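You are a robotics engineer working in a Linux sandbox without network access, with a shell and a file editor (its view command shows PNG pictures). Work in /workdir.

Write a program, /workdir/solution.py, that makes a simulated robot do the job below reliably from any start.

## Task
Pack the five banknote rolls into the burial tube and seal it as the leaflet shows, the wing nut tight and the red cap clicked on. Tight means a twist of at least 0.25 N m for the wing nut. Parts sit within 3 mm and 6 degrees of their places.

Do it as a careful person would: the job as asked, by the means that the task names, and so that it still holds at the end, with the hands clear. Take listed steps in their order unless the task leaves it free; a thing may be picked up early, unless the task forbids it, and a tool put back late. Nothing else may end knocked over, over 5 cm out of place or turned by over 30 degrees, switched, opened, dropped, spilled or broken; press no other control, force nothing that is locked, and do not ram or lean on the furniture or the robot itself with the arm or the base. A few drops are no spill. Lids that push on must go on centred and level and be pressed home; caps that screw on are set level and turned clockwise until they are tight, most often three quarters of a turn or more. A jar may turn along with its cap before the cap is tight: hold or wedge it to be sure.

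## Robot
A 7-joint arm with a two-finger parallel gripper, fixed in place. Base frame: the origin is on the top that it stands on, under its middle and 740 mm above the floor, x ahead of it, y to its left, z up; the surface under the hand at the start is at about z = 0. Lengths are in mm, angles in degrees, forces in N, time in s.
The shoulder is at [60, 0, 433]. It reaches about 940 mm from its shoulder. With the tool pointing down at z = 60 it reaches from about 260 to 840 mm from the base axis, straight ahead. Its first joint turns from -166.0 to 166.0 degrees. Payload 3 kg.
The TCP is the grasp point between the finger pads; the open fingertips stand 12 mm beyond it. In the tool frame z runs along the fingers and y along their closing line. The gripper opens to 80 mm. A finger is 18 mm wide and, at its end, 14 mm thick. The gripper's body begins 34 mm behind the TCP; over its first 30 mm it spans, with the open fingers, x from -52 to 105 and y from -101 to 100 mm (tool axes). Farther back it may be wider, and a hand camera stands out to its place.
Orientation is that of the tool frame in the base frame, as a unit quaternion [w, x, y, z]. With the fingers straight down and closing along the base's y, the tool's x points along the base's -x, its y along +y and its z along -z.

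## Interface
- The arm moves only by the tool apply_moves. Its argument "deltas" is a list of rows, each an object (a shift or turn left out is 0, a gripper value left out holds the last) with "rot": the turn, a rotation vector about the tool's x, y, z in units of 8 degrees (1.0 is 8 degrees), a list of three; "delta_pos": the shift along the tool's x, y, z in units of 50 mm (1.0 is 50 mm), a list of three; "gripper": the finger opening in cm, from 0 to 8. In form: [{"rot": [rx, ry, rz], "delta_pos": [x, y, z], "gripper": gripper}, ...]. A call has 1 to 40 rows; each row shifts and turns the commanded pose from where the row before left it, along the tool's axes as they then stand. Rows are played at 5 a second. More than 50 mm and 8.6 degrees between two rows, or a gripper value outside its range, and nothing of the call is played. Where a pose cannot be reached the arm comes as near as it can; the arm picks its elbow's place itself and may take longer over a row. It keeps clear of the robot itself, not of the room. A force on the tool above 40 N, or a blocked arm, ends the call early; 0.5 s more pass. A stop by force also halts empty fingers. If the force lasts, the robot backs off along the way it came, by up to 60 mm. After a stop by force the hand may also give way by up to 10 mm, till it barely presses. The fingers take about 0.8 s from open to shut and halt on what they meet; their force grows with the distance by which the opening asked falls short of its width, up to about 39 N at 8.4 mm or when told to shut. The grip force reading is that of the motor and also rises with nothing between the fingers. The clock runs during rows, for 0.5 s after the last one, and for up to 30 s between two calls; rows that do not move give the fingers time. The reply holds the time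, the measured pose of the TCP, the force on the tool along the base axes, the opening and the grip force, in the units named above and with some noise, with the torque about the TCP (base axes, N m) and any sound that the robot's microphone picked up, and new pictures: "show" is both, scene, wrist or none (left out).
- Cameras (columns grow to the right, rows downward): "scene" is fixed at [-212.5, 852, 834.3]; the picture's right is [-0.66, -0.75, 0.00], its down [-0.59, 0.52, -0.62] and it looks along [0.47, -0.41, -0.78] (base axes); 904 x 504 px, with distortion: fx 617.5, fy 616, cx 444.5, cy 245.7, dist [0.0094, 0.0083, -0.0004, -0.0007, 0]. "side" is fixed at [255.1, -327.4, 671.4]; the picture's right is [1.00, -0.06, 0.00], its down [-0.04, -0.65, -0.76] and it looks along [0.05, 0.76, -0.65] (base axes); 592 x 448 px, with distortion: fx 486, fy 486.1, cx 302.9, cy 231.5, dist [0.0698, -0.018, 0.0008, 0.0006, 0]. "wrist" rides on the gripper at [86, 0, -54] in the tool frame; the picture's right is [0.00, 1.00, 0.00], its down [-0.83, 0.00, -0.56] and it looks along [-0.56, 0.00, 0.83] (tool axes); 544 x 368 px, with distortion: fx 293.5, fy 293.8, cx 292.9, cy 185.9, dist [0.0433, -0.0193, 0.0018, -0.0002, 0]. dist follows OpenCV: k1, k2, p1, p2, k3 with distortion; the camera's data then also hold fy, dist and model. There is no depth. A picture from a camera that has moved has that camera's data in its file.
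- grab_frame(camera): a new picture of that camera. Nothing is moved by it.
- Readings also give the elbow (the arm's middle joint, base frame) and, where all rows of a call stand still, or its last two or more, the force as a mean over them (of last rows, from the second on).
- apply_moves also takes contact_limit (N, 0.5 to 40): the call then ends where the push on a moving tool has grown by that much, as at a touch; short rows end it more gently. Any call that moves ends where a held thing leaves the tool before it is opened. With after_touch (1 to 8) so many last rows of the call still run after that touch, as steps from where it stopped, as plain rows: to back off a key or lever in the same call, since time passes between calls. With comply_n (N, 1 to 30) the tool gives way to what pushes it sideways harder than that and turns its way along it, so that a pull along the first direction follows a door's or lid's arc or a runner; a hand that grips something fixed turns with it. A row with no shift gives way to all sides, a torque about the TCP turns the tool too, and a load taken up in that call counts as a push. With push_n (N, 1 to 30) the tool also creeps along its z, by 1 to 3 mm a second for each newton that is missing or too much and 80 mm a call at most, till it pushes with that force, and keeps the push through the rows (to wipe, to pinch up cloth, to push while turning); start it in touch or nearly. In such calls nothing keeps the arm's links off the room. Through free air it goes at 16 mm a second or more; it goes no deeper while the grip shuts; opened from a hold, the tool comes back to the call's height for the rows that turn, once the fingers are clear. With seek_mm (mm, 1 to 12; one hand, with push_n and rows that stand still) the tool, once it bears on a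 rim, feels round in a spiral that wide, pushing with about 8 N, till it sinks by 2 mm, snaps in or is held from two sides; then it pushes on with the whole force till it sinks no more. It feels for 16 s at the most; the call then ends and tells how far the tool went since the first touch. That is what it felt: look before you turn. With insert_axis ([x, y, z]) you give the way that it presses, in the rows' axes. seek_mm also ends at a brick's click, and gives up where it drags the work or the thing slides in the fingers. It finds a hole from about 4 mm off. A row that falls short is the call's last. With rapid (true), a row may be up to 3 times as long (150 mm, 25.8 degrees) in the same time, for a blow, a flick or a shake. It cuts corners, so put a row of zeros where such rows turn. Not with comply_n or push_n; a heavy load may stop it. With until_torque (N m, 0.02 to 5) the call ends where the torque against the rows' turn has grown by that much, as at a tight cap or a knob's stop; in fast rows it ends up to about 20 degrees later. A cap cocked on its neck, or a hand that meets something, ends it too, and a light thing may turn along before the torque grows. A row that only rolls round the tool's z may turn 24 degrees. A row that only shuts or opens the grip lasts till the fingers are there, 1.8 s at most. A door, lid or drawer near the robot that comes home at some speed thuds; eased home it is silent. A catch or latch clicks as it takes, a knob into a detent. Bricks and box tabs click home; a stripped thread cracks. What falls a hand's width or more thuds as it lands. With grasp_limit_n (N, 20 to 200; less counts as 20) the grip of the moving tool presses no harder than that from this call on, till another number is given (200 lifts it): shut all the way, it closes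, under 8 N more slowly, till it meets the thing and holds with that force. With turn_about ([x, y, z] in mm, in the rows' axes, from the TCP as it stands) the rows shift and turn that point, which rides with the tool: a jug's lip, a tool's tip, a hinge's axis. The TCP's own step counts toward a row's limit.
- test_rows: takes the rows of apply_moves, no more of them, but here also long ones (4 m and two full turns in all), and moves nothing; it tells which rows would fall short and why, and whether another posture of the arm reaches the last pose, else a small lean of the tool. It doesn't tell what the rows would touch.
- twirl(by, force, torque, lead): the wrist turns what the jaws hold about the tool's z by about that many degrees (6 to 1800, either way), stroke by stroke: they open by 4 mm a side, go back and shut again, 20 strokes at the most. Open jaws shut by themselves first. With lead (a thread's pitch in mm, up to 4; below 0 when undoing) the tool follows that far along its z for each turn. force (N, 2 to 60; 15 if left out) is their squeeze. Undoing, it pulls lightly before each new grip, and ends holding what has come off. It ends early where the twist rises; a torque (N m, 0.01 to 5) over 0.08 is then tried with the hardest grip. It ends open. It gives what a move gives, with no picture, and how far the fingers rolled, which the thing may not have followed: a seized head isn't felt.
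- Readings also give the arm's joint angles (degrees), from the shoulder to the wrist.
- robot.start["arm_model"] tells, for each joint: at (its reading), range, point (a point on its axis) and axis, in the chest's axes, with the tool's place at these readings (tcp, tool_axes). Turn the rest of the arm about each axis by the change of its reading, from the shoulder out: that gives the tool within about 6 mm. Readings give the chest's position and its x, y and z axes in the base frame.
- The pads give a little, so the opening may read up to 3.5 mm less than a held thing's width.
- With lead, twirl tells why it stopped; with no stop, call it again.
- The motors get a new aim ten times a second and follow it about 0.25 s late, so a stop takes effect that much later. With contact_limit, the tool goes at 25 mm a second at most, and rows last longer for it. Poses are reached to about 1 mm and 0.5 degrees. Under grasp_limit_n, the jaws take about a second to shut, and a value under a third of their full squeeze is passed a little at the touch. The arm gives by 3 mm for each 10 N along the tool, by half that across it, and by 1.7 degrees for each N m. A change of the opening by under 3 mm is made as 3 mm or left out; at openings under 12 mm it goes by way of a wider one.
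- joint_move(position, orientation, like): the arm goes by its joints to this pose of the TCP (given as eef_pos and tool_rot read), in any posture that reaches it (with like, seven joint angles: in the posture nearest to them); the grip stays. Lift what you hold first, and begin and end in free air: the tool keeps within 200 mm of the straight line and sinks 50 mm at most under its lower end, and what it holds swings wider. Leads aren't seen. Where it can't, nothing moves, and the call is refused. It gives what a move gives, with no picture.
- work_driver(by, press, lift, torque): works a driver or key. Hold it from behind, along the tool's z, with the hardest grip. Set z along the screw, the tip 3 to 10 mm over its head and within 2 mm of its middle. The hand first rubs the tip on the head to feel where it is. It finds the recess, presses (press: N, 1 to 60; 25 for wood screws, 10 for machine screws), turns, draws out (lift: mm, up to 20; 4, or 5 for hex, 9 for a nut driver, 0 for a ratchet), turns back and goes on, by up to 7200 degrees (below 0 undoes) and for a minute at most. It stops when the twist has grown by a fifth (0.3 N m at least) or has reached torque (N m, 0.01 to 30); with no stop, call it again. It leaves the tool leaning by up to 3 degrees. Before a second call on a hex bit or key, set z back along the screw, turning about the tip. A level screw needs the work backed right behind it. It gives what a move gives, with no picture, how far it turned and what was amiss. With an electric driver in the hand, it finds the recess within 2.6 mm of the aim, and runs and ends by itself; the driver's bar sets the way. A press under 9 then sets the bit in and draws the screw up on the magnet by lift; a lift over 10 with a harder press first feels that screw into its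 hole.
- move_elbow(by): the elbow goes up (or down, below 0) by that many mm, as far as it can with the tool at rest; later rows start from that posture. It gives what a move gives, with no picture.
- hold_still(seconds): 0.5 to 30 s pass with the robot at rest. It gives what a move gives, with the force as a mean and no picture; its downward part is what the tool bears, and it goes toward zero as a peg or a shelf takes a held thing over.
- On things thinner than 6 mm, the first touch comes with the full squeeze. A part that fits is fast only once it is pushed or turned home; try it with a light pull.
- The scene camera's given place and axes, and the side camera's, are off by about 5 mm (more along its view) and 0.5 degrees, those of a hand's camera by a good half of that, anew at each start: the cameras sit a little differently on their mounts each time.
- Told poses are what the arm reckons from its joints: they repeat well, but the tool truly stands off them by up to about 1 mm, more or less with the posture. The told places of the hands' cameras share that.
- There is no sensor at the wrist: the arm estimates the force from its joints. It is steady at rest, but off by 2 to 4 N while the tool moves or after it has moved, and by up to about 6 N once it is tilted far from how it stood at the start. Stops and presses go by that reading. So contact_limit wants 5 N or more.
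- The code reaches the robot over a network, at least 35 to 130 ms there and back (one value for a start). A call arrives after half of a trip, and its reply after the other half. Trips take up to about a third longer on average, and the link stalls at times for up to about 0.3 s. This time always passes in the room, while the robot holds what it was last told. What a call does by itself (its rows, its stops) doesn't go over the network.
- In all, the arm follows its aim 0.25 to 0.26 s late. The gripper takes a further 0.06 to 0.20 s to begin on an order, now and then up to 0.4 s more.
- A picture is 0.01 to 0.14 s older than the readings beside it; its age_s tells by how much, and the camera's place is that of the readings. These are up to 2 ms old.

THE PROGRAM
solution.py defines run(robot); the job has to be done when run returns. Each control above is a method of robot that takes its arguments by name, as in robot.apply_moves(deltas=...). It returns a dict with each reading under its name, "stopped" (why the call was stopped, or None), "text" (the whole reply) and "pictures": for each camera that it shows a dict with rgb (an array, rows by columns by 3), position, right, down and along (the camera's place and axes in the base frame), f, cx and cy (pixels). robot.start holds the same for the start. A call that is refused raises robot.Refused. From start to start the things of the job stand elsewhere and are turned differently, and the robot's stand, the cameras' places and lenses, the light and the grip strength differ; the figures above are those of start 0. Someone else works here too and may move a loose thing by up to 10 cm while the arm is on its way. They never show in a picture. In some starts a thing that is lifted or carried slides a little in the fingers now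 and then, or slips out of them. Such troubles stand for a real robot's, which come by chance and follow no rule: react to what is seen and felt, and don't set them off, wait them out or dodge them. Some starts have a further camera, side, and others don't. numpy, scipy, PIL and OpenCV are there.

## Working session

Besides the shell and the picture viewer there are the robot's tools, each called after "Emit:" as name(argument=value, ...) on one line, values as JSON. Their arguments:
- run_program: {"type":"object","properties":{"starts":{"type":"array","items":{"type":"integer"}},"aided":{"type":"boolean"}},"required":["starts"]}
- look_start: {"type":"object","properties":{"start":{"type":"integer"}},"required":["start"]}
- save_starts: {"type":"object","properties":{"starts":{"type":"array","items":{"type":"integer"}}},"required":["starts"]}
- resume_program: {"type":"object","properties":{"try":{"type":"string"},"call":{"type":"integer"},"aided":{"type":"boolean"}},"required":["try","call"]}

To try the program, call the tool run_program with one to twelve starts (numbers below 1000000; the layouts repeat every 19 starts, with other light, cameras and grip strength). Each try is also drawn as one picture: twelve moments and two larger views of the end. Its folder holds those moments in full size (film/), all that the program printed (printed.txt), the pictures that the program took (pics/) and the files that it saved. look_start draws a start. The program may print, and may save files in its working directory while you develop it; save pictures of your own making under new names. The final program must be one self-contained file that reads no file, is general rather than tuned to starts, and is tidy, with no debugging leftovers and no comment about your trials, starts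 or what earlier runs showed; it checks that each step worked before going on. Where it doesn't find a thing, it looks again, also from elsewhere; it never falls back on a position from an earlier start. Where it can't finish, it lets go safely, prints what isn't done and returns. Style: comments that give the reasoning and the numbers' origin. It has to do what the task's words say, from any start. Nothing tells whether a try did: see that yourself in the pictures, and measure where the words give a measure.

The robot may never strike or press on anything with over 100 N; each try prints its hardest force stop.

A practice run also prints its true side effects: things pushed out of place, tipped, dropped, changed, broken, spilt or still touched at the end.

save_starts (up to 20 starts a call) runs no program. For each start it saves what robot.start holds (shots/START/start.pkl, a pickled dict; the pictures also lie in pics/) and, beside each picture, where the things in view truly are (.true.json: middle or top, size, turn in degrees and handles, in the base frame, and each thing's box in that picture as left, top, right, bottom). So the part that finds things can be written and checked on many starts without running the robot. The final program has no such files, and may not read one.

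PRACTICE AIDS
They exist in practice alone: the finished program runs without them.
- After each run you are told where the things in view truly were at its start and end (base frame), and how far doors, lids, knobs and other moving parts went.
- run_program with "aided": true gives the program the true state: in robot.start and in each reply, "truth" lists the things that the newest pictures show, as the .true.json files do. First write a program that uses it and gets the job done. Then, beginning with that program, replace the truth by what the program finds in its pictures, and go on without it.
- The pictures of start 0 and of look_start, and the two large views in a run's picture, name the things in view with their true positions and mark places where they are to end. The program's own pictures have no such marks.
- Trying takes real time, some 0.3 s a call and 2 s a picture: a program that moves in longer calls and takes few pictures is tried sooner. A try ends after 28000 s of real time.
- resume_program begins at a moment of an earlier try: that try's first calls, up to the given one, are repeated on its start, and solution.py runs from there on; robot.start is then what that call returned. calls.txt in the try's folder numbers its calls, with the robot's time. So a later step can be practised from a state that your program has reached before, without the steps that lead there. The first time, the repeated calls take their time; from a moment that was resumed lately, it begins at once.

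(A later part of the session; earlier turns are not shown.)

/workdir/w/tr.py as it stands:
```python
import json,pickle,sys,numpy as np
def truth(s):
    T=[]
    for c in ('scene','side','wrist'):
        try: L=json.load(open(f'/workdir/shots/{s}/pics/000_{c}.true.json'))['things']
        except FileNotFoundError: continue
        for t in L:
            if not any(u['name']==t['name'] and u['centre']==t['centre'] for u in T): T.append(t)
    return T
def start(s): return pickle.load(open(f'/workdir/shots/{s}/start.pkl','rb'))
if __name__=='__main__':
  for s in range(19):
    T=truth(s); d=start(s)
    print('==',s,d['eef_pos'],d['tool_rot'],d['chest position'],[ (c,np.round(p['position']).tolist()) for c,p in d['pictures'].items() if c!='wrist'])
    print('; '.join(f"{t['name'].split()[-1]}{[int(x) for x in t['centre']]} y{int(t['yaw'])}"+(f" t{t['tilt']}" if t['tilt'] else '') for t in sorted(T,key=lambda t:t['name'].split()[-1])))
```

```bash
cd /workdir && cat src/e_find.py src/f_bench.py
```

```text
# ---------------------------------------------------------------------------------------------
# Finding things in pictures

def level_grid(xs, ys, z=0.0):
    return np.stack(np.broadcast_arrays(xs[None], ys[:, None], z), -1).astype(float)


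def rough_board(views):
    """The board's pose to about a centimetre: the rectangle of its size that holds most of the
    green seen on the table, and has least green round it."""
    steps = np.arange(-1100, 1101, 8.0)
    grid = level_grid(steps, steps, BOARD_TOP)
    green = np.max([sample(view.tints["green"], uv) * view.sees(uv)
                    for view in views for uv in [view.pixels(grid)]], axis=0)
    green[norm(grid, axis=2) > 1050] = 0        # beyond the arm's reach
    window, found = level_grid(*[np.arange(-400, 401, 8.0)] * 2), []
    for yaw in range(-90, 90, 3):
        outside = (np.abs((window @ spin(2, yaw))[..., :2]) - BOARD_HALF + 6).max(2)
        kernel = np.clip(-outside / 8, -1, 1) * (outside < 40)
        kernel += 0.3 * np.clip(-outside / 150, 0, 1)       # of equals, take the centred one
        fitness = cv2.filter2D(green, -1, kernel, borderType=cv2.BORDER_CONSTANT)
        found.append((fitness.max(), yaw, grid.reshape(-1, 3)[fitness.argmax()] * [1, 1, 0]))
    fitness, yaw, place = max(found, key=lambda f: f[0])
    if fitness < 250:       # under a tenth of the board
        return None
    outward = spin(2, yaw)[:, 0] @ (place - SHOULDER) > 0
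    return pose(spin(2, yaw if outward else yaw + 180), place)


def matches(thing, motions, views, others, grade="coarse"):
    """For each of many small motions, how well it lays the thing's outline on the views' edges (and
    its body on its colour)."""
    merit = np.zeros(len(motions))
    for view in views:
        P, T, share = view.outline(thing, others)
        if len(P):
            every = max(1, len(P) // 70)
            P, T = put(motions, P[::every]), T[::every] @ np.swapaxes(motions[:, :3, :3], 1, 2)
            merit += share * np.average(view.likeness(P, T, grade), 0, (1, 2))
            if thing.shape.tint:
                uv = view.pixels(0.8 * P + 0.2 * put(motions, thing.middle[None]))
                merit += share * sample(view.tints[thing.shape.tint], uv).mean(1)
    return merit


def best_motion(thing, motions, views, others, grade="coarse"):
    """The merit of the motion that matches best, and the thing so moved."""
    merit = matches(thing, motions, views, others, grade)
    return merit.max(), thing.moved(motions[merit.argmax()])


def slides(T, xs, ys, yaws=(0,)):
    """Motions in the plane of pose T."""
    return T @ np.array([pose(spin(2, a), (x, y, 0)) for a in yaws for x in xs for y in ys]) @ inv(T)


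def shakes(centre, slack, axes=np.eye(3)):
    """Motions about a centre that fill a cloud of the given size; the first is none at all."""
    x = np.random.default_rng(1).normal(size=(400, 6)) * slack * np.linspace(0, 1, 400)[:, None] ** 0.3
    x, motions = x @ np.kron(np.eye(2), axes).T, np.tile(np.eye(4), (len(x), 1, 1))
    motions[:, :3, :3], motions[:, :3, 3] = Rotation.from_rotvec(x[:, 3:], degrees=True).as_matrix(), x[:, :3]
    return about(centre, motions)


def landmarks(board):
    return [Thing(BOARD, board), Thing(FITTINGS, board), Thing(FOOT, board @ shift(FOOT_PLACE))]


def camera_shift(view, board, others):
    """The shift, in its own axes, that brings one view's camera onto the landmarks. The two edges
    of the foot's frame lie only 8 mm apart, so a fit from afar could take one for the other."""
    steps = np.array(list(itertools.product(range(-18, 19, 2), range(-18, 19, 2), (-8, 0, 8))))
    motions = np.array([shift(-view.T[:3, :3] @ step) for step in steps])
    merit = sum(matches(mark, motions, [view], others) for mark in landmarks(board) + [Thing(FRAME, board)])
    return steps[merit.argmax()]


def calibrate(views, board, others):
    """The true mount of the hand camera and the pose of the board, fitted together to the board's
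    fixed edges in views from different sides. Returns both and the edges' median miss in pixels."""
    # Expected errors: the camera's mount is off by about 3 mm and 0.3 degrees, the board lies flat
    # on the table, and the arm adds under a millimetre to each view.
    slack = np.array([[3, 3, 4, 0.4, 0.4, 0.4], [20, 20, 0.5, 0.05, 0.05, 3]]
                     + [[0.3, 0.3, 0.3, 0.03, 0.03, 0.03]] * len(views))
    x = np.zeros(slack.shape)
    for k, view in enumerate(views):
        view.T = view.told
        x[2 + k, :3] = camera_shift(view, board, others)
    for reach in (5, 5, 4, 3, 2.5, 2, 1.5, 1.5):
        mount, place = motion(x[0], 0 * Z), motion(x[1], board[:3, 3]) @ board
        marks, rows = landmarks(place), []
        for k, view in enumerate(views):
            view.T = view.told @ mount @ motion(x[2 + k], 0 * Z)
            P, gain, offsets = joined(
                view.sightings(mark, others + [m for m in marks if m is not mark], reach) for mark in marks)
            J = np.zeros((len(P),) + slack.shape)
            J[:, 0] = J[:, 2 + k] = -levers(P, gain, view.eye) @ np.kron(np.eye(2), view.T[:3, :3])
            J[:, 1] = levers(P, gain, place[:3, 3])
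            rows.append(((J * slack).reshape(len(P), -1), offsets))
        J, offsets = joined(rows)
        x += slack * robust_step(J, offsets, reach, (x / slack).ravel()).reshape(slack.shape)
        x[2:] = x[2:].clip(-4 * slack[2:], 4 * slack[2:])       # more than that is a wrong edge
    for view in views:
        view.T = view.told @ mount
    return mount, place, np.median(np.abs(offsets))


def tipped(tilt, toward=90):
    """The turn that tips z by so many degrees toward a heading."""
    return spin(2, toward) @ spin(1, tilt) @ spin(2, -toward)


def turned(attitudes, step, period=360):
    return [spin(2, yaw) @ R for R in attitudes for yaw in range(0, period, step)]


def resting(shape, R, place):
    """The pose of a shape in attitude R with its middle over a place and its lowest point on it."""
    return pose(R, place - R @ shape.middle * [1, 1, 0] - Z * (shape.skin @ R[2]).min())


# The ways each part can rest on a flat top: standing or on its side, and the nut also on its wing
# tips and the rim of its hub.
UPRIGHT, LYING = [np.eye(3)], {"roll": 90, "cap": 90, "nut": 126}
ATTITUDES = {"carrier": turned(UPRIGHT, 8, 72), "roll": UPRIGHT + turned([tipped(90)], 10, 180),
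             "cap": UPRIGHT + turned([tipped(90)], 15),
             "nut": turned(UPRIGHT, 10, 180) + turned([tipped(LYING["nut"])], 10)
             + turned([tipped(90) @ spin(2, roll) for roll in (-14, 0, 14)], 10)}

# Circles (height, radius) on the tops of the grey parts.
CIRCLES = {"ring": [(6, 58), (6, 52)], "pipe": [(110, 55), (110, 52)], "lid": [(16, 58), (31.5, 20.5)],
           "carrier": [(4, 50.5), (48, 8)], "washer": [(9, 15), (9, 4.4)]}


class Region:
    """The part of the table that a search covers, in cells of 2 mm: a rectangle round pose T."""
    CELL = 2.0

    def __init__(self, T, half_x, half_y):
        self.T, self.half = T, np.array([half_x, half_y])
        self.grid = put(T, level_grid(*(np.arange(-h, h, self.CELL) for h in self.half)))

    def count(self, P, weights, spread):
        """The weights summed near each cell."""
        cells = ((put(inv(self.T), P)[:, :2] + self.half) / self.CELL).round().astype(int)
        inside = ((cells >= 0) & (cells < self.grid.shape[1::-1])).all(1)
        sums = np.zeros(self.grid.shape[:2])
        np.add.at(sums, (cells[inside, 1], cells[inside, 0]), weights[inside])
        return blur(sums, spread / self.CELL)

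    def peaks(self, merit, count):
        top = (merit == cv2.dilate(merit, np.ones((9, 9)))) & (merit > max(0.15 * merit.max(), 1e-6))
        return self.grid[top][np.argsort(-merit[top])[:count]]


def clues(shape, views, masks, region, levels):
    """Places worth a closer search: patches of the part's colour, middles of its circles, or for
    the nut, spots where edges of many directions meet. masks leave out what is known already."""
    if shape.tint:
        places = []
        for height, spread in ((12, 14), (55, 8)) if shape.name == "roll" else ((8, shape.radius / 2),):
            colour = sights = 0.5
            for view, mask in zip(views, masks):
                uv = view.pixels(region.grid + Z * (height + np.mean(levels)))
                seen = view.sees(uv, mask)
                colour, sights = colour + seen * sample(view.tints[shape.tint], uv), sights + seen
            merit = blur((colour - 0.5) / sights, spread / region.CELL)
            places += list(region.peaks(merit * (merit > 0.1), 5))
        return places
    merits, circles = [], CIRCLES.get(shape.name, [(10, 0)])
    for level in levels:
        merit = 0
        for (view, mask), (height, radius) in itertools.product(zip(views, masks), circles):
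            uv, along = (a[view.sees(view.edgels[0], mask)] for a in view.edgels)
            P = view.ground(uv, level + height)
            step = view.ground(uv + along, level + height) - P
            length, out = np.minimum(norm(step, axis=1), 3), np.cross(Z, unit(step))
            if radius:
                merit += sum(region.count(P + side * radius * out, length / radius ** 0.5, 2.5)
                             for side in (1, -1))
            else:
                doubled = (out[:, 0] + 1j * out[:, 1]) ** 2
                merit += region.count(P, length, 7) - np.hypot(*(region.count(P, length * part, 7)
                                                                 for part in (doubled.real, doubled.imag)))
        merits.append(merit)
    return list(region.peaks(np.max(merits, axis=0), 6))


def colouring(thing, views, others):
    """The share of the thing's body that shows its colour."""
    inside = thing.middle + 0.7 * (thing.skin - thing.middle)
    shown = [sample(view.tints[thing.shape.tint], uv)[view.sees(uv) & ~hidden(inside, view.eye, others, 1.5)]
             for view in views for uv in [view.pixels(inside)]]
    return sum(s.sum() for s in shown) / (sum(len(s) for s in shown) + 1)


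def merit_of(thing, views, others):
    """How surely the views show the thing there: its edges, and its colour if it has one."""
    likeness = evidence(thing, views, others)[0]
    return likeness * colouring(thing, views, others) ** 2 if thing.shape.tint else likeness


def poses_near(shape, place, restings, views, others):
    """The best fits, with their merits, of a shape that rests at about this place in one of the
    given ways (attitude, level)."""
    # A clue is less exact for a roll or the nut than for the round parts.
    reach, step = {"roll": (12, 3), "nut": (15, 2.5)}.get(shape.name, (6, 2))
    steps = np.arange(-reach, reach + 1, step)
    motions, starts, fits = slides(np.eye(4), steps, steps), {}, []
    views = [view for view in views if view.sees(view.pixels(place + Z * restings[0][1]))] or views
    for R, level in restings:
        T = resting(shape, R, np.r_[place[:2], level])
        alike = starts.setdefault(round(tilt_of(T) / 45), [])
        alike.append(best_motion(Thing(shape, T), motions, views, others))
    for _, thing in (start for alike in starts.values() for start in sorted(alike, key=lambda s: -s[0])[:3]):
        if shape.name in SMALL:     # edges of small parts lie close together and would mislead the fit
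            for size in (1.5, 1, 0.5):
                cloud = shakes(thing.middle, size * np.array([1, 1, 1, 4, 4, 4]))
                thing = best_motion(thing, cloud, views, others, "fine")[1]
            fits.append(fit(thing, views, others, [3, 3, 3, 8, 8, 8], (1.5, 1.5)))
        else:
            fits.append(fit(thing, views, others, [6, 6, 3, 4, 4, 15], (5, 3.5, 2.5, 1.5)))
    return [(merit_of(thing, views, others), thing) for thing in fits]


def flipped(thing):
    return Thing(thing.shape, thing.T @ about(thing.shape.middle, turn(X * 180)))


def cap_mouth(cap, view, others):
    """How much the end that the cap's pose puts below looks like its open end; 1 is a clear sign."""
    eye = put(inv(cap.T), view.eye)
    facing, toward = -unit(eye - cap.shape.middle)[2], unit(eye * [1, 1, 0])
    in_sight = view.sees(view.pixels(cap.skin)).all() and not hidden(cap.middle[None], view.eye, others)[0]
    if not in_sight or facing < -0.25:
        return 0.0
    if facing < 0.25:
        # From the side, the red outline narrows within 1 mm at the open end, within 2 at the dome.
        zs = np.arange(-6, 12, 0.1)
        P = np.outer(np.arange(-10, 10.1, 0.25), np.cross(Z, toward)) + zs[:, None, None] * Z
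        shade = np.log(sample(view.rgb, view.pixels(put(cap.T, P))) + 4)
        width = np.clip(shade[..., 0] - shade[..., 1] - 0.2, 0, 0.6).sum(1)
        width /= np.median(width[zs > 5]) + 1e-6
        return -0.1 * ((width > 0.4) & (width < 0.85) & (zs < 5)).sum()
    # From the end, the hole is a dark spot with brighter red all round it: 3 times as bright in
    # shade, 1.25 times where light falls in. On the dome there is no such spot.
    spots = np.array([toward * r + Z * z for r in (-1.5, 0, 1.5) for z in np.arange(-2.5, 2.6, 0.5)])
    P = spots[:, None, None] + (spin(2, np.arange(0, 360, 30)) @ X)[:, None] * np.arange(0, 6.6, 0.5)[:, None]
    red, green, _ = np.moveaxis(sample(blur(view.rgb, 0.5), view.pixels(put(cap.T, P))) + 4, -1, 0)
    rim = (red * (red > 1.4 * green) * (norm(P[..., :2], axis=-1) < 7)).max(2).min(1)
    return np.clip(8 * np.log((rim / red[:, 0, 0]).max() / 1.1 + 1e-3), -0.5, 1.5)


def roll_figure(roll, view, others):
    """How clearly the big dark figure shows where standing rolls have it, 11 to 21 mm above their
    foot; 1 is a clear sign."""
    toward = unit(put(inv(roll.T), view.eye) * [1, 1, 0])
    P = put(roll.T, (spin(2, np.arange(-66, 67, 4)) @ toward * 12)[:, None] + np.outer(np.arange(5, 61), Z))
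    uv = view.pixels(P)
    seen = (view.sees(uv) & ~hidden(P.reshape(-1, 3), view.eye, others).reshape(P.shape[:2])).all(1)
    shade = np.log(sample(view.rgb[..., 1], uv) + 4)[seen]
    return np.clip(np.median(shade, axis=1, keepdims=True) - shade[:, 7:16] - 0.1, 0, 0.3).sum() / 5


def right_way_up(thing, views, others):
    """A cap or lying roll with its underside where the pictures show it, and how clear that is."""
    sign = cap_mouth if thing.name == "cap" else roll_figure
    lead = sum(sign(thing, view, others) - sign(flipped(thing), view, others) for view in views)
    return thing if lead >= 0 else flipped(thing), abs(lead)


def pose_in_hand(thing, view, tool, pad):
    """How a held thing sits in the fingers, and the merit of that. It mostly sits as it was taken,
    but it can sink between the pads and swivel about them: that has to fit clearly better."""
    axes, slack = tool[:3, :3], np.array([1.5, 0.5, 1.5, 0.7, 1.5, 0.7])
    sunk = np.array([shift(-Z * depth) @ about(pad, turn(axes[:, 1] * angle))
                     for depth in range(-2, 16) for angle in range(-15, 16, 3)])
    starts = [thing] + [best_motion(thing, motions, [view], [], grade)[1] for motions, grade in (
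        (sunk, "coarse"), (sunk, "fine"), (shakes(pad, 3 * slack, axes), "coarse"))]
    if thing.name in SMALL:
        slid = np.array([shift(axes @ [x, 0, z]) for x in range(-7, 8) for z in range(-7, 8)])
        swivelled = [best_motion(thing.moved(about(pad, turn(axes[:, 1] * angle))), slid, [view], [])
                     for angle in range(-45, 46, 5)]
        starts += [start for _, start in sorted(swivelled, key=lambda s: -s[0])[:4]]
    fits = [fit(thing, [view], [], slack / 2, (3, 2, 1.5), axes)]
    for start in starts:
        fits.append(fit(start, [view], [], 2 * slack, (5, 3, 2, 1.5), axes))
        for size in (1, 0.4):
            start = best_motion(start, shakes(pad, size * slack, axes), [view], [], "fine")[1]
        fits.append(fit(start, [view], [], slack, (2, 1.5), axes))
    merits = [evidence(t, [view], [])[0] * max(0.8, 1 - 0.03 * norm(t.skin - thing.skin, axis=1).mean())
              for t in fits]
    return fits[np.argmax(merits)], max(merits)

# ---------------------------------------------------------------------------------------------
# The bench: what is where, and the looks that keep this up to date

# Joint moves keep above this layer, so they clear even things that were moved unseen: with the
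# route's margin it is as high as the pipe, the tallest loose thing.
LOW_LAYER = Thing(Shape([box((-1500, 1500), (-1500, 1500), (-300, 102))], 500), np.eye(4))
TRAVEL_HEIGHT = 135.0

# The parts and their numbers, easiest to find first, so that each masks its edges for the harder ones.
KIT = {"pipe": 1, "lid": 1, "carrier": 1, "ring": 1, "puck": 1, "roll": 5, "cap": 1, "washer": 1, "nut": 1}

# The least merit of a find: between that of true finds (0.4 to 0.7, less for the nut and the thin
# ring) and that of the best chance match.
SURE = {"lid": 0.36, "washer": 0.32, "pipe": 0.33, "carrier": 0.3, "ring": 0.27, "nut": 0.27}


def sure(name):
    return SURE.get(name, 0.2)


class Bench:
    def __init__(self, robot):
        self.robot, self.arm = robot, Arm(robot)
        # What a step may end in: a failed check, a refused call, or a fit with nothing to go on.
        self.mishaps = (Trouble, robot.Refused, ValueError, cv2.error)
        self.mount = np.eye(4)
        self.camera = inv(self.arm.tool) @ View(robot.start["pictures"]["wrist"]).told
        self.loose, self.built = [], []
        self.held = self.hold = None        # the thing in the hand, posed in the tool frame, and how

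    def lay_out(self, board):
        self.board, self.table = Thing(BOARD, board), Thing(TABLE, np.eye(4))
        self.frame, self.fittings, self.walls = (Thing(s, board) for s in (FRAME, FITTINGS, WALLS))
        self.foot = Thing(FOOT, board @ shift(FOOT_PLACE))
        self.leaflet = Thing(LEAFLET, board @ shift(LEAFLET_PLACE))
        self.heading = heading_of(board[:, 0])

    def things(self, *but):
        fixed = [self.table, self.board, self.frame, self.fittings, self.walls, self.foot, self.leaflet]
        return [t for t in fixed + [STAND] + self.built + self.loose if t not in but]

    def screens(self, *but):
        """What may hide a part from the camera."""
        load = [self.held.moved(self.arm.tool)] if self.held else []
        return self.things(self.table, self.board, self.frame, self.walls, *but) + load

    def level(self, place):
        return BOARD_TOP if (np.abs(put(inv(self.board.T), place)[:2]) < BOARD_HALF).all() else 0.0

    def body(self):
        """Points all over the hand and its load, in the tool frame."""
        return np.concatenate([hand_points(self.arm.width)[::3]] + ([self.held.skin] if self.held else []))

    def replace(self, old, new):
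        self.loose = [t for t in self.loose if t is not old] + [new]
        return new

    # -- Looking

    def travel(self, q):
        self.arm.travel(q, self.things() + [LOW_LAYER], self.body())

    def look(self, **options):
        """A picture from the hand at rest, without the fingers."""
        self.arm.move(rest=1, loaded=True, show="wrist", **options)
        view = View(self.arm.reply["pictures"]["wrist"], self.mount)
        view.clear = view.without([put(self.arm.tool, block.corners) for block in fingers(self.arm.width)], 2)
        return view

    def look_at(self, target, distance, facing=None, period=360, lean=34):
        """A picture from that far off a point, heading near facing and leaning near lean (34 looks
        straight down) as far as the arm can."""
        things, screens = self.things() + [LOW_LAYER], [STAND, TRUNK, self.leaflet]
        points, options = self.body(), []
        for heading, slant in itertools.product(range(0, 360, 15), (0, 12, 24, 40)):
            T = stance(heading, lean - slant)
            eye = T @ self.camera
            T = shift(target - eye[:3, 2] * distance - eye[:3, 3]) @ T
            T = raised(T, max(0, TRAVEL_HEIGHT - put(T, points)[:, 2].min()))
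            cost = slant + (0 if facing is None else 0.8 * abs(wrap(heading - facing, period)))
            cost += 60 * hidden(target[None] + 10 * Z, (T @ self.camera)[:3, 3], screens)[0]
            options.append((cost + 0.05 * norm(twist(self.arm.tool, T)), T))
        best = (np.inf, None)
        for cost, T in sorted(options, key=lambda o: o[0]):
            if cost < best[0] and gap(put(T, points), things + [TRUNK]) > 25:
                found = best_posture([T], things, self.arm.q)
                if found and cost + found[0] < best[0]:
                    best = cost + found[0], found[1][-1]
        if best[1] is None:
            raise Trouble("no place to look from")
        self.travel(best[1])
        return self.look()

    def sweep(self, x=0.0, facing=0.0):
        """Pictures from above all along the board, each overlapping half of the last."""
        ys = np.linspace(-380, 380, 5) * (-1 if put(inv(self.board.T), self.arm.tool[:3, 3])[1] > 0 else 1)
        views = []
        for y in ys:
            try:
                views.append(self.look_at(put(self.board.T, [x, y, 0]), 420, self.heading + facing, 180))
            except Trouble as trouble:
                print(f"One place was not looked at: {trouble}.")
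        return views

    def survey(self):
        """Find the board, calibrate the hand camera on it, and find the leaflet and the parts."""
        views = [View(picture) for picture in self.robot.start["pictures"].values()]
        for bearing in (0, -50, 50, -100, 100, None):
            board = rough_board(views)
            if board is not None:
                break
            if bearing is None:
                raise Trouble("the green board is nowhere to be seen")
            self.lay_out(shift([5000, 0, 0]))       # nothing is known: only the stand is in the way
            views.append(self.look_at(SHOULDER * [1, 1, 0] + spin(2, bearing) @ X * 380, 520))
        for least in (0.33, 0.3, 0.25):     # a true fit of the foot has a likeness of 0.4 to 0.6
            self.lay_out(board)
            views = self.sweep()
            board = rough_board(views)
            if board is None:
                break
            steps, yaws = np.arange(-21, 22, 3), np.arange(-3, 3.1, 0.75)
            board = best_motion(Thing(BOARD, board), slides(board, steps, steps, yaws), views, [])[1].T
            self.lay_out(board)
            self.find_leaflet(views)
            # Views from three sides tell the camera's own offset from the board's.
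            views += [self.look_at(self.foot.middle - 40 * Z, 290, self.heading + side, lean=22)
                      for side in (-90, 0, 90)]
            self.mount, board, miss = calibrate(views, board, [STAND])
            self.lay_out(board)
            self.trace("calibrated", miss=miss, foot=str([round(evidence(self.foot, [view], [STAND])[0], 2) for view in views[-3:]]))
            if miss < 0.5 and all(evidence(self.foot, [view], [STAND])[0] > least for view in views[-3:]):
                self.find_leaflet(views)
                self.foot = fit(self.foot, views[-3:], [], [0.6, 0.6, 0, 0, 0, 0], (2, 1.5))
                self.stock(views)
                return
        raise Trouble("the board and the foot could not be made out")

    def find_leaflet(self, views):
        """The leaflet stands behind the board, but not always at its middle."""
        motions = slides(self.leaflet.T, range(-12, 40, 4), range(-110, 111, 4), range(-8, 9, 2))
        self.leaflet = fit(best_motion(self.leaflet, motions, views, [])[1], views, [], [5, 5, 0, 0, 0, 2])

    # -- Finding

    def search(self, name, views, near=None, but=()):
        """Candidates (merit, thing) for a part that is not among the known ones, best first."""
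        shape, others = SHAPES[name], self.screens(*but)
        # A thing may have been moved by 10 cm, and one that fell may have rolled a little farther.
        region = Region(self.board.T, 340, 560) if near is None else Region(shift(near * [1, 1, 0]), 150, 150)
        bodies = [t.skin for t in others if t is not self.fittings and t is not STAND]
        if name in ("nut", "washer"):
            bodies += [put(self.board.T, joined(s.creases(20))[0]) for s in FITTINGS.solids + FRAME.solids]
        masks, found = [view.without(bodies, 3) for view in views], []
        solid = [t for t in others if t is not self.fittings or name in ("nut", "washer")]
        for place in clues(shape, views, masks, region, (14, 6) if name == "ring" else (8, 0)):
            if np.abs(put(inv(self.board.T), place)[1]) < 570 and gap(place[None] + 20 * Z, [self.walls]) > 0:
                poses = poses_near(shape, place, self.restings(name, place), views, others)
                fits = [self.settled(merit, thing, views, others) for merit, thing in poses
                        if gap(thing.middle[None], solid) > 5 and gap(thing.skin, solid) > -4]
                found += sorted(fits, key=lambda f: -f[0])[:1]
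        return sorted(found, key=lambda f: -f[0])

    def restings(self, name, place):
        """The ways (attitude, level) in which a part can rest about here. At the board's edge it
        may be on either side, and washer and nut may be propped on it by 15 to 35 degrees."""
        local = put(inv(self.board.T), place)[:2]
        beyond, flat = np.abs(local) - BOARD_HALF, ATTITUDES.get(name, UPRIGHT)
        levels = [BOARD_TOP] * bool(beyond.max() < 14) + [0.0] * bool(beyond.max() > -14)
        ways = [(R, level + 3 * (name == "ring")) for level in levels for R in flat]
        if name in ("washer", "nut") and -14 < beyond.max() < 25:
            sides = self.heading + np.array([90 - 90 * np.sign(local[0]), 90 * np.sign(local[1])])
            ways += [(tipped(tilt, outward) @ R, 0.0) for outward in sides[beyond > -14]
                     for tilt in (18, 30) for R in flat if R[2, 2] > 0.99]
            if name == "nut":       # on the rim of its hub and the corner of one wing
                ways += [(R, 0.0) for R in turned([tipped(32, 0)], 12)]
        return ways

    def settled(self, merit, thing, views, others):
        """A find that is nearly flat, made to rest on the table, the board or the rails if it fits
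        about as well there: that is surer than the pictures' idea of its height and tilt. One that
        is tilted counts for less unless it touches what would hold it so."""
        tilt, up = tilt_of(thing.T), thing.T[:3, 2]
        rest = min((0, 90, 180, LYING.get(thing.name, 0)), key=lambda angle: abs(angle - tilt))
        if abs(tilt - rest) > (22 if thing.name in ("cap", "roll") else 9):
            props = [[self.table, self.board]] if tilt > 100 else [[self.table], [self.board]]
            afloat = max(abs(gap(thing.skin, prop)) for prop in props)
            return merit * np.clip(1.15 - 0.1 * afloat, 0.7, 1), thing
        flat = thing.moved(about(thing.middle, swing(up, tipped(rest, heading_of(up)) @ Z)))
        if rest == LYING["nut"]:        # on both wing tips
            wings, level = flat.T[:3, 0], unit(np.cross(Z, up))
            flat = flat.moved(about(thing.middle, swing(wings, level * np.sign(wings @ level))))
        ray = thing.middle - min((view.eye for view in views), key=lambda eye: norm(eye - thing.middle))
        rests = []
        for level in (0, BOARD_TOP) + (RAIL_TOP,) * (thing.name == "ring"):
            rested = flat.moved(shift(ray / ray[2] * (level - flat.skin[:, 2].min())))
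            rested = fit(rested, views, others, [2, 2, 0, 0, 0, 4], (3, 2, 1.5))
            off_board = (np.abs(put(inv(self.board.T), rested.middle)[:2]) - BOARD_HALF).max()
            borne = {0: True, BOARD_TOP: off_board < 3, RAIL_TOP: gap(rested.skin, [self.fittings]) < 1}
            if borne[level] and gap(rested.skin, [self.board, self.fittings]) > -2:
                rests.append((merit_of(rested, views, others), rested))
        return max([(0.75 * merit, thing)] + rests, key=lambda r: r[0])

    def stock(self, views):
        """Take stock of the loose parts."""
        for name, count in KIT.items():
            for _ in range(min(count, 3)):
                for merit, thing in self.search(name, views) if count else ():
                    # The small parts are only guesses for now; they get a close look in their turn.
                    least = sure(name) * (0.5 if name in SMALL else 1)
                    apart = gap(thing.skin, self.loose) > -4 and gap(thing.middle[None], self.loose) > 5
                    if count and merit > least and apart:
                        self.loose.append(Thing(thing.shape, thing.T, name in SMALL or tilt_of(thing.T) > 5))
                        count -= 1

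    def review(self, view, *but):
        """Someone may have moved a thing: look nearby for those that this picture should show
        and does not."""
        for thing in [t for t in self.loose if t not in but]:
            others = self.screens(thing)
            in_sight = evidence(thing, [view], others)[1] > 0.75
            if in_sight and merit_of(thing, [view], others) < 0.5 * sure(thing.name):
                merit, found = (self.search(thing.name, [view], thing.middle, [thing]) or [(0, None)])[0]
                if merit > sure(thing.name):
                    self.replace(thing, Thing(found.shape, found.T, doubt=True))
```

```bash
cd /workdir && cat w/mos.py && cat w/lib.py && cat w/dev.py && ls runs/033_start126/pics/*.png | xargs -n1 basename | tr '\n' ' '
```

```text
import cv2,sys,glob,numpy as np
def mos(files,out,cols=3,sc=1.0,crop=None,gain=True):
    ims=[]
    for f in files:
        im=cv2.imread(f) if isinstance(f,str) else f
        if crop: im=im[crop[1]:crop[3],crop[0]:crop[2]]
        im=cv2.resize(im,None,fx=sc,fy=sc,interpolation=cv2.INTER_CUBIC)
        if gain: im=(255*(im/255.)**.7).astype(np.uint8)
        if isinstance(f,str): cv2.putText(im,f.split('/')[-1][:-4],(3,14),0,.5,(0,255,255),1)
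        ims.append(im)
    h=max(i.shape[0] for i in ims); w=max(i.shape[1] for i in ims)
    rows=(len(ims)+cols-1)//cols
    M=np.zeros((rows*h,cols*w,3),np.uint8)
    for k,i in enumerate(ims): M[k//cols*h:k//cols*h+i.shape[0],k%cols*w:k%cols*w+i.shape[1]]=i
    cv2.imwrite(out,M)
if __name__=='__main__':
    import argparse
    p=argparse.ArgumentParser(); p.add_argument('f',nargs='+'); p.add_argument('-c',type=int,default=3); p.add_argument('-s',type=float,default=1); p.add_argument('-o',default='/workdir/w/m.png'); p.add_argument('-r',type=int,nargs=4)
    a=p.parse_args(); mos(a.f,a.o,a.c,a.s,a.r)
import glob,sys,os,json,pickle,time
sys.path.insert(0,'/workdir/w')
for _f in sorted(glob.glob('/workdir/src/[a-y]_*.py')): exec(compile(open(_f).read(),_f,'exec'))
np.set_printoptions(precision=2,suppress=True,linewidth=200)
from mos import mos
def pic(f):
    d=json.load(open(f[:-4]+'.json')); d['rgb']=cv2.imread(f)[:,:,::-1].copy(); return d
def rundir(n): return glob.glob(f'/workdir/runs/{n:03d}_*')[0]
def wpic(run,n,cam='wrist'): return pic(f'{rundir(run)}/pics/{n:03d}_{cam}.png')
def draw(view,things,others=(),zoom=None,size=440,label='',sc=1.5,mask=False):
    im=(255*(view.rgb[:,:,::-1]/255.)**.75).astype(np.uint8)
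    if mask: im[view.clear==0]//=2
    uvs=[view.pixels(view.outline(t,[o for o in list(others)+list(things) if o is not t])[0]) for t in things]
    if zoom is not None:
        u=view.pixels(put(zoom.T,zoom.shape.skin)).clip(0,view.size); m=(u.min(0)+u.max(0))/2; s=size/2/((u.max(0)-u.min(0)).max()/2+10); W=(size,size); o=size/2-s*m
    else: s=sc; o=np.zeros(2); W=tuple((view.size*s).astype(int))
    im=cv2.warpAffine(im,np.array([[s,0,o[0]],[0,s,o[1]]]),W,flags=cv2.INTER_CUBIC)
    for k,uv in enumerate(uvs):
        for u in uv*s+o: cv2.circle(im,(int(u[0]*16),int(u[1]*16)),12,[(0,0,255),(0,255,255),(255,0,255),(255,255,0)][k%4],-1,cv2.LINE_AA,4)
    cv2.putText(im,label,(3,14),0,.5,(0,255,255),1); return im
def load_log(run,s):
    d=pickle.load(open(f'/workdir/runs/{run:03d}_start{s}/log.pkl','rb'))
    for e in d['log']:
        v=View(e['pic']); v.tag=e['tag']
        v.clear=v.without([put(e['tool'],block.corners) for block in fingers(e['width'])],2)
        e['view']=v
    return d
import tr
NM={'ring':'ring','puck':'puck','carrier':'carrier','roll':'roll','pipe':'pipe','lid':'lid','washer':'washer','nut':'nut','cap':'cap'}
def true_of(d,name): return [t for t in d['truth'] if t['name'].split()[-1]==name]
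def err(d,th):
    T=true_of(d,th.shape.name)
    if not T: return '?'
    t=min(T,key=lambda t:norm(t['centre']-th.middle)); return f"d{(th.middle-t['centre']).round(1)} tilt {tilt_of(th.T):.0f}/{t['tilt']} yaw {heading_of(th.T[:,0]):.0f},{heading_of(th.T[:,2]):.0f}/{t['yaw']:.0f}"
def setup(run,s):
    d=load_log(run,s); V=[e['view'] for e in d['log']]; n=sum(v.tag=='survey' for v in V); k=n+sum(v.tag=='foot' for v in V)
    B=rough_board(V[:n]); r=np.arange(-21,22,3)
    B1=best_motion(Thing(BOARD,B),slides(B,r,r,np.arange(-3,3.1,.75)),V[:n],[])[1].T
    m,P,miss=calibrate(V[:k],B1,[STAND])
    for v in V: v.T=v.told@m
    return d,V,k,P
def pview(f):
    d=pickle.load(open(f,'rb')); t=d['told']
    v=View(dict(right=t[:3,0],down=t[:3,1],along=t[:3,2],position=t[:3,3],f=d['focal'][0],fy=d['focal'][1],cx=d['centre'][0],cy=d['centre'][1],dist=d['dist'],rgb=d['rgb'])); v.T=d['T']; v.clear=d['clear']; v.d=d
    return v
def mkview(d):
    t=d['told']; v=View(dict(right=t[:3,0],down=t[:3,1],along=t[:3,2],position=t[:3,3],f=d['focal'][0],fy=d['focal'][1],cx=d['centre'][0],cy=d['centre'][1],dist=d['dist'],rgb=d['rgb'])); v.T=d['T']; v.clear=d['clear']; v.d=d; v.tag=d.get('tag'); return v
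def sets():
    for s,T,V,k,P in pickle.load(open('/workdir/w/sets.pkl','rb')):
        class R: start=tr.start(s)
        b=Bench(R); b.lay_out(P); yield s,dict(truth=T),[mkview(v) for v in V],k,b
import pickle, os, time
np.set_printoptions(precision=1, suppress=True, linewidth=200)
JM=0
def LOG(*a):
    with open('log.txt','a') as f: f.write(' '.join(map(str,a))+'\n')
_print=print
def print(*a): LOG(*a); _print(*a)
class Count:
    def __init__(s, r, n=0): s.r=r; s.n=n; s.start=r.start; s.Refused=r.Refused; s.truth=r.start.get('truth') or []
    def __getattr__(s, k):
        f=getattr(s.r,k)
        def g(**a):
            try: o=f(**a)
            except s.Refused as e: LOG(f'   #{s.n}+ REFUSED {k}',str(e)[:300],np.array(a.get('like',0)),np.array(a.get('position',0))); raise
            s.n+=1
            if k=='joint_move' and (np.abs(np.array(o['joint angles'])-a['like']).max()>30 or os.environ.get('JM') or JM): LOG(f'   #{s.n} JM asked',np.array(a['like']),'got',np.array(o['joint angles']))
            t=[l for l in o['text'].split('\n') if any(w in l.lower() for w in('sound','heard','thud','click','crack'))]
            if t: print(f'   #{s.n} SOUND',t)
            if o.get('stopped'): LOG(f'   #{s.n} STOP {k}:',o['stopped'][:170])
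            if o.get('truth'): s.truth=o['truth']
            return o
        return g
def _draw(view,things,others,zoom,label,size=300):
    im=(255*(view.rgb[:,:,::-1]/255.)**.75).astype(np.uint8)
    u=view.pixels(zoom.skin).clip(0,view.size); m=(u.min(0)+u.max(0))/2; s=size/2/((u.max(0)-u.min(0)).max()/2+12); o=size/2-s*m
    im=cv2.warpAffine(im,np.array([[s,0,o[0]],[0,s,o[1]]]),(size,size),flags=cv2.INTER_CUBIC)
    for t in things:
        for p in view.pixels(view.outline(t,[x for x in things if x is not t]+others)[0])*s+o: cv2.circle(im,(int(p[0]*16),int(p[1]*16)),10,(0,255,255) if t.shape.tint in('red','orange') else (0,0,255),-1,cv2.LINE_AA,4)
    cv2.putText(im,label,(3,14),0,.45,(255,255,0),1); return im
def LEAN(h): return round(float(np.degrees(np.arctan2(h.T[2,0],-h.T[2,2]))))
def _trace(self,what,thing=None,found=None,views=None,group=None,goal=None,hold=None,**d):
    if hold: d['lean']=LEAN(hold); d['w']=float(hold.width)
    a=self.arm; n=self.robot.n; s=f"#{n} {a.reply['clock']:.0f}s {what}"
    if found is not None:
        s+=f" {found.name} d{found.middle-thing.middle} r{thing.T[:3,:3]@twist(thing.T,found.T)}"
        TT=[t for t in self.robot.truth if t['name'].split()[-1]==found.name]
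        if TT: t=min(TT,key=lambda t:norm(t['centre']-found.middle)); s+=f" E{found.middle-t['centre']} t{tilt_of(found.T):.0f}/{t['tilt']}"
        cv2.imwrite(f'v{n:03d}_{what.replace(" ","")}.png',_draw(views[-1],group or [found],[],found,f'{n} {what} {found.name}'))
        v=views[-1]; pickle.dump(dict(rgb=v.rgb.astype(np.uint8),T=v.T,told=v.told,focal=v.focal,centre=v.centre,dist=v.dist,clear=v.clear,tool=a.tool,width=a.width,name=found.name,thing=thing.T,found=found.T),open(f'p{n:03d}_{what.replace(" ","")}.pkl','wb'))
    else:
        s+=f" p{a.tool[:3,3]} w{a.width} g{a.reply['grasp_force']} F{np.array(a.reply['force'])}"
        if goal is not None: s+=f" off{a.tool[:3,3]-goal[:3,3]}"
    LOG(s,' '.join(f'{k}={round(v,2) if isinstance(v,float) else v}' for k,v in d.items() if v is not None and k!='stopped'))
Hands.trace=_trace
_persist=Job.persist
def _p(self,name,work): _persist(self,name,work); save(self,name)
Job.persist=_p
_run=run
def run(robot): _run(Count(robot))
def save(b,tag):
    st=dict(n=b.robot.n,mount=b.mount,camera=b.camera,board=b.board.T,foot=b.foot.T,leaflet=b.leaflet.T,loose=[(t.name,t.T,t.doubt) for t in b.loose],built=[(t.name,t.T,False) for t in b.built],held=b.held and (b.held.name,b.held.T),aim=b.arm.aim)
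    pickle.dump(st,open(f'state{b.robot.n:03d}.pkl','wb')); LOG(f'== {tag} at call {b.robot.n}')
def restore(cls,robot,st):
    b=cls.__new__(cls); b.robot=Count(robot,st['n']); b.arm=Arm(b.robot); A=np.array
    b.mount,b.camera=A(st['mount']),A(st['camera']); b.lay_out(A(st['board'])); b.foot=Thing(FOOT,A(st['foot'])); b.leaflet=Thing(LEAFLET,A(st['leaflet']))
    b.mishaps=(Trouble,robot.Refused); b.hold=None; b.loose,b.built=([Thing(SHAPES[x[0]],A(x[1]),*x[2:]) for x in st[k]] for k in('loose','built')); b.held=st['held'] and Thing(SHAPES[st['held'][0]],A(st['held'][1])); b.arm.aim=A(st['aim'])
    return b
000_scene.png 000_side.png 000_wrist.png 002_wrist.png 004_wrist.png 007_wrist.png 009_wrist.png 012_wrist.png 014_wrist.png 017_wrist.png 019_wrist.png 022_wrist.png 024_wrist.png 031_wrist.png 034_wrist.png 040_wrist.png 044_wrist.png 046_wrist.png 055_wrist.png 058_wrist.png 064_wrist.png 068_wrist.png 070_wrist.png 081_wrist.png 083_wrist.png 086_wrist.png 088_wrist.png 090_wrist.png 093_wrist.png 095_wrist.png 098_wrist.png 100_wrist.png 103_wrist.png 105_wrist.png 108_wrist.png 110_wrist.png 112_wrist.png 115_wrist.png 117_wrist.png 119_wrist.png 122_wrist.png 124_wrist.png 126_wrist.png 128_wrist.png 131_wrist.png 133_wrist.png 135_wrist.png 137_wrist.png 141_wrist.png 142_wrist.png 145_wrist.png 148_wrist.png 150_wrist.png 153_wrist.png 155_wrist.png 157_wrist.png 159_wrist.png 162_wrist.png 164_wrist.png 166_wrist.png 168_wrist.png 171_wrist.png 173_wrist.png 175_wrist.png 177_wrist.png 180_wrist.png 183_wrist.png 185_wrist.png 188_wrist.png 190_wrist.png 192_wrist.png 194_wrist.png 196_wrist.png 198_wrist.png 201_wrist.png 203_wrist.png 204_wrist.png 207_wrist.png 209_wrist.png 212_wrist.png 214_wrist.png 216_wrist.png 218_wrist.png 220_wrist.png 223_wrist.png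 225_wrist.png 227_wrist.png 229_wrist.png 231_wrist.png 233_wrist.png 236_wrist.png 238_wrist.png 240_wrist.png 242_wrist.png 245_wrist.png 248_wrist.png 250_wrist.png 252_wrist.png 254_wrist.png 256_wrist.png 258_wrist.png 260_wrist.png 263_wrist.png 264_wrist.png 267_wrist.png 269_wrist.png 271_wrist.png 273_wrist.png 276_wrist.png 278_wrist.png 280_wrist.png 282_wrist.png 284_wrist.png 286_wrist.png 288_wrist.png 290_wrist.png 293_wrist.png 295_wrist.png 297_wrist.png 299_wrist.png 302_wrist.png 305_wrist.png 307_wrist.png 309_wrist.png 311_wrist.png 313_wrist.png 315_wrist.png 317_wrist.png 318_wrist.png 320_wrist.png 323_wrist.png 325_wrist.png 327_wrist.png 329_wrist.png 331_wrist.png 333_wrist.png 335_wrist.png 337_wrist.png 340_wrist.png 342_wrist.png 344_wrist.png 346_wrist.png 348_wrist.png 350_wrist.png 352_wrist.png 356_wrist.png 358_wrist.png 360_wrist.png 362_wrist.png 364_wrist.png 366_wrist.png 368_wrist.png 370_wrist.png 371_wrist.png 373_wrist.png 375_wrist.png 378_wrist.png 380_wrist.png 382_wrist.png 384_wrist.png 386_wrist.png 388_wrist.png 390_wrist.png 392_wrist.png 395_wrist.png 397_wrist.png 399_wrist.png 401_wrist.png 403_wrist.png 405_wrist.png 407_wrist.png 410_wrist.png 413_wrist.png 415_wrist.png 417_wrist.png 419_wrist.png 421_wrist.png 423_wrist.png 425_wrist.png 427_wrist.png 429_wrist.png 430_wrist.png 433_wrist.png 436_wrist.png 
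```

```bash
cd /workdir && P=runs/033_start126/pics && python3 w/mos.py $P/064_wrist.png $P/068_wrist.png $P/070_wrist.png $P/081_wrist.png $P/083_wrist.png $P/086_wrist.png $P/088_wrist.png $P/090_wrist.png $P/093_wrist.png -c 3 -s 0.9
```

```text
(no output)
```

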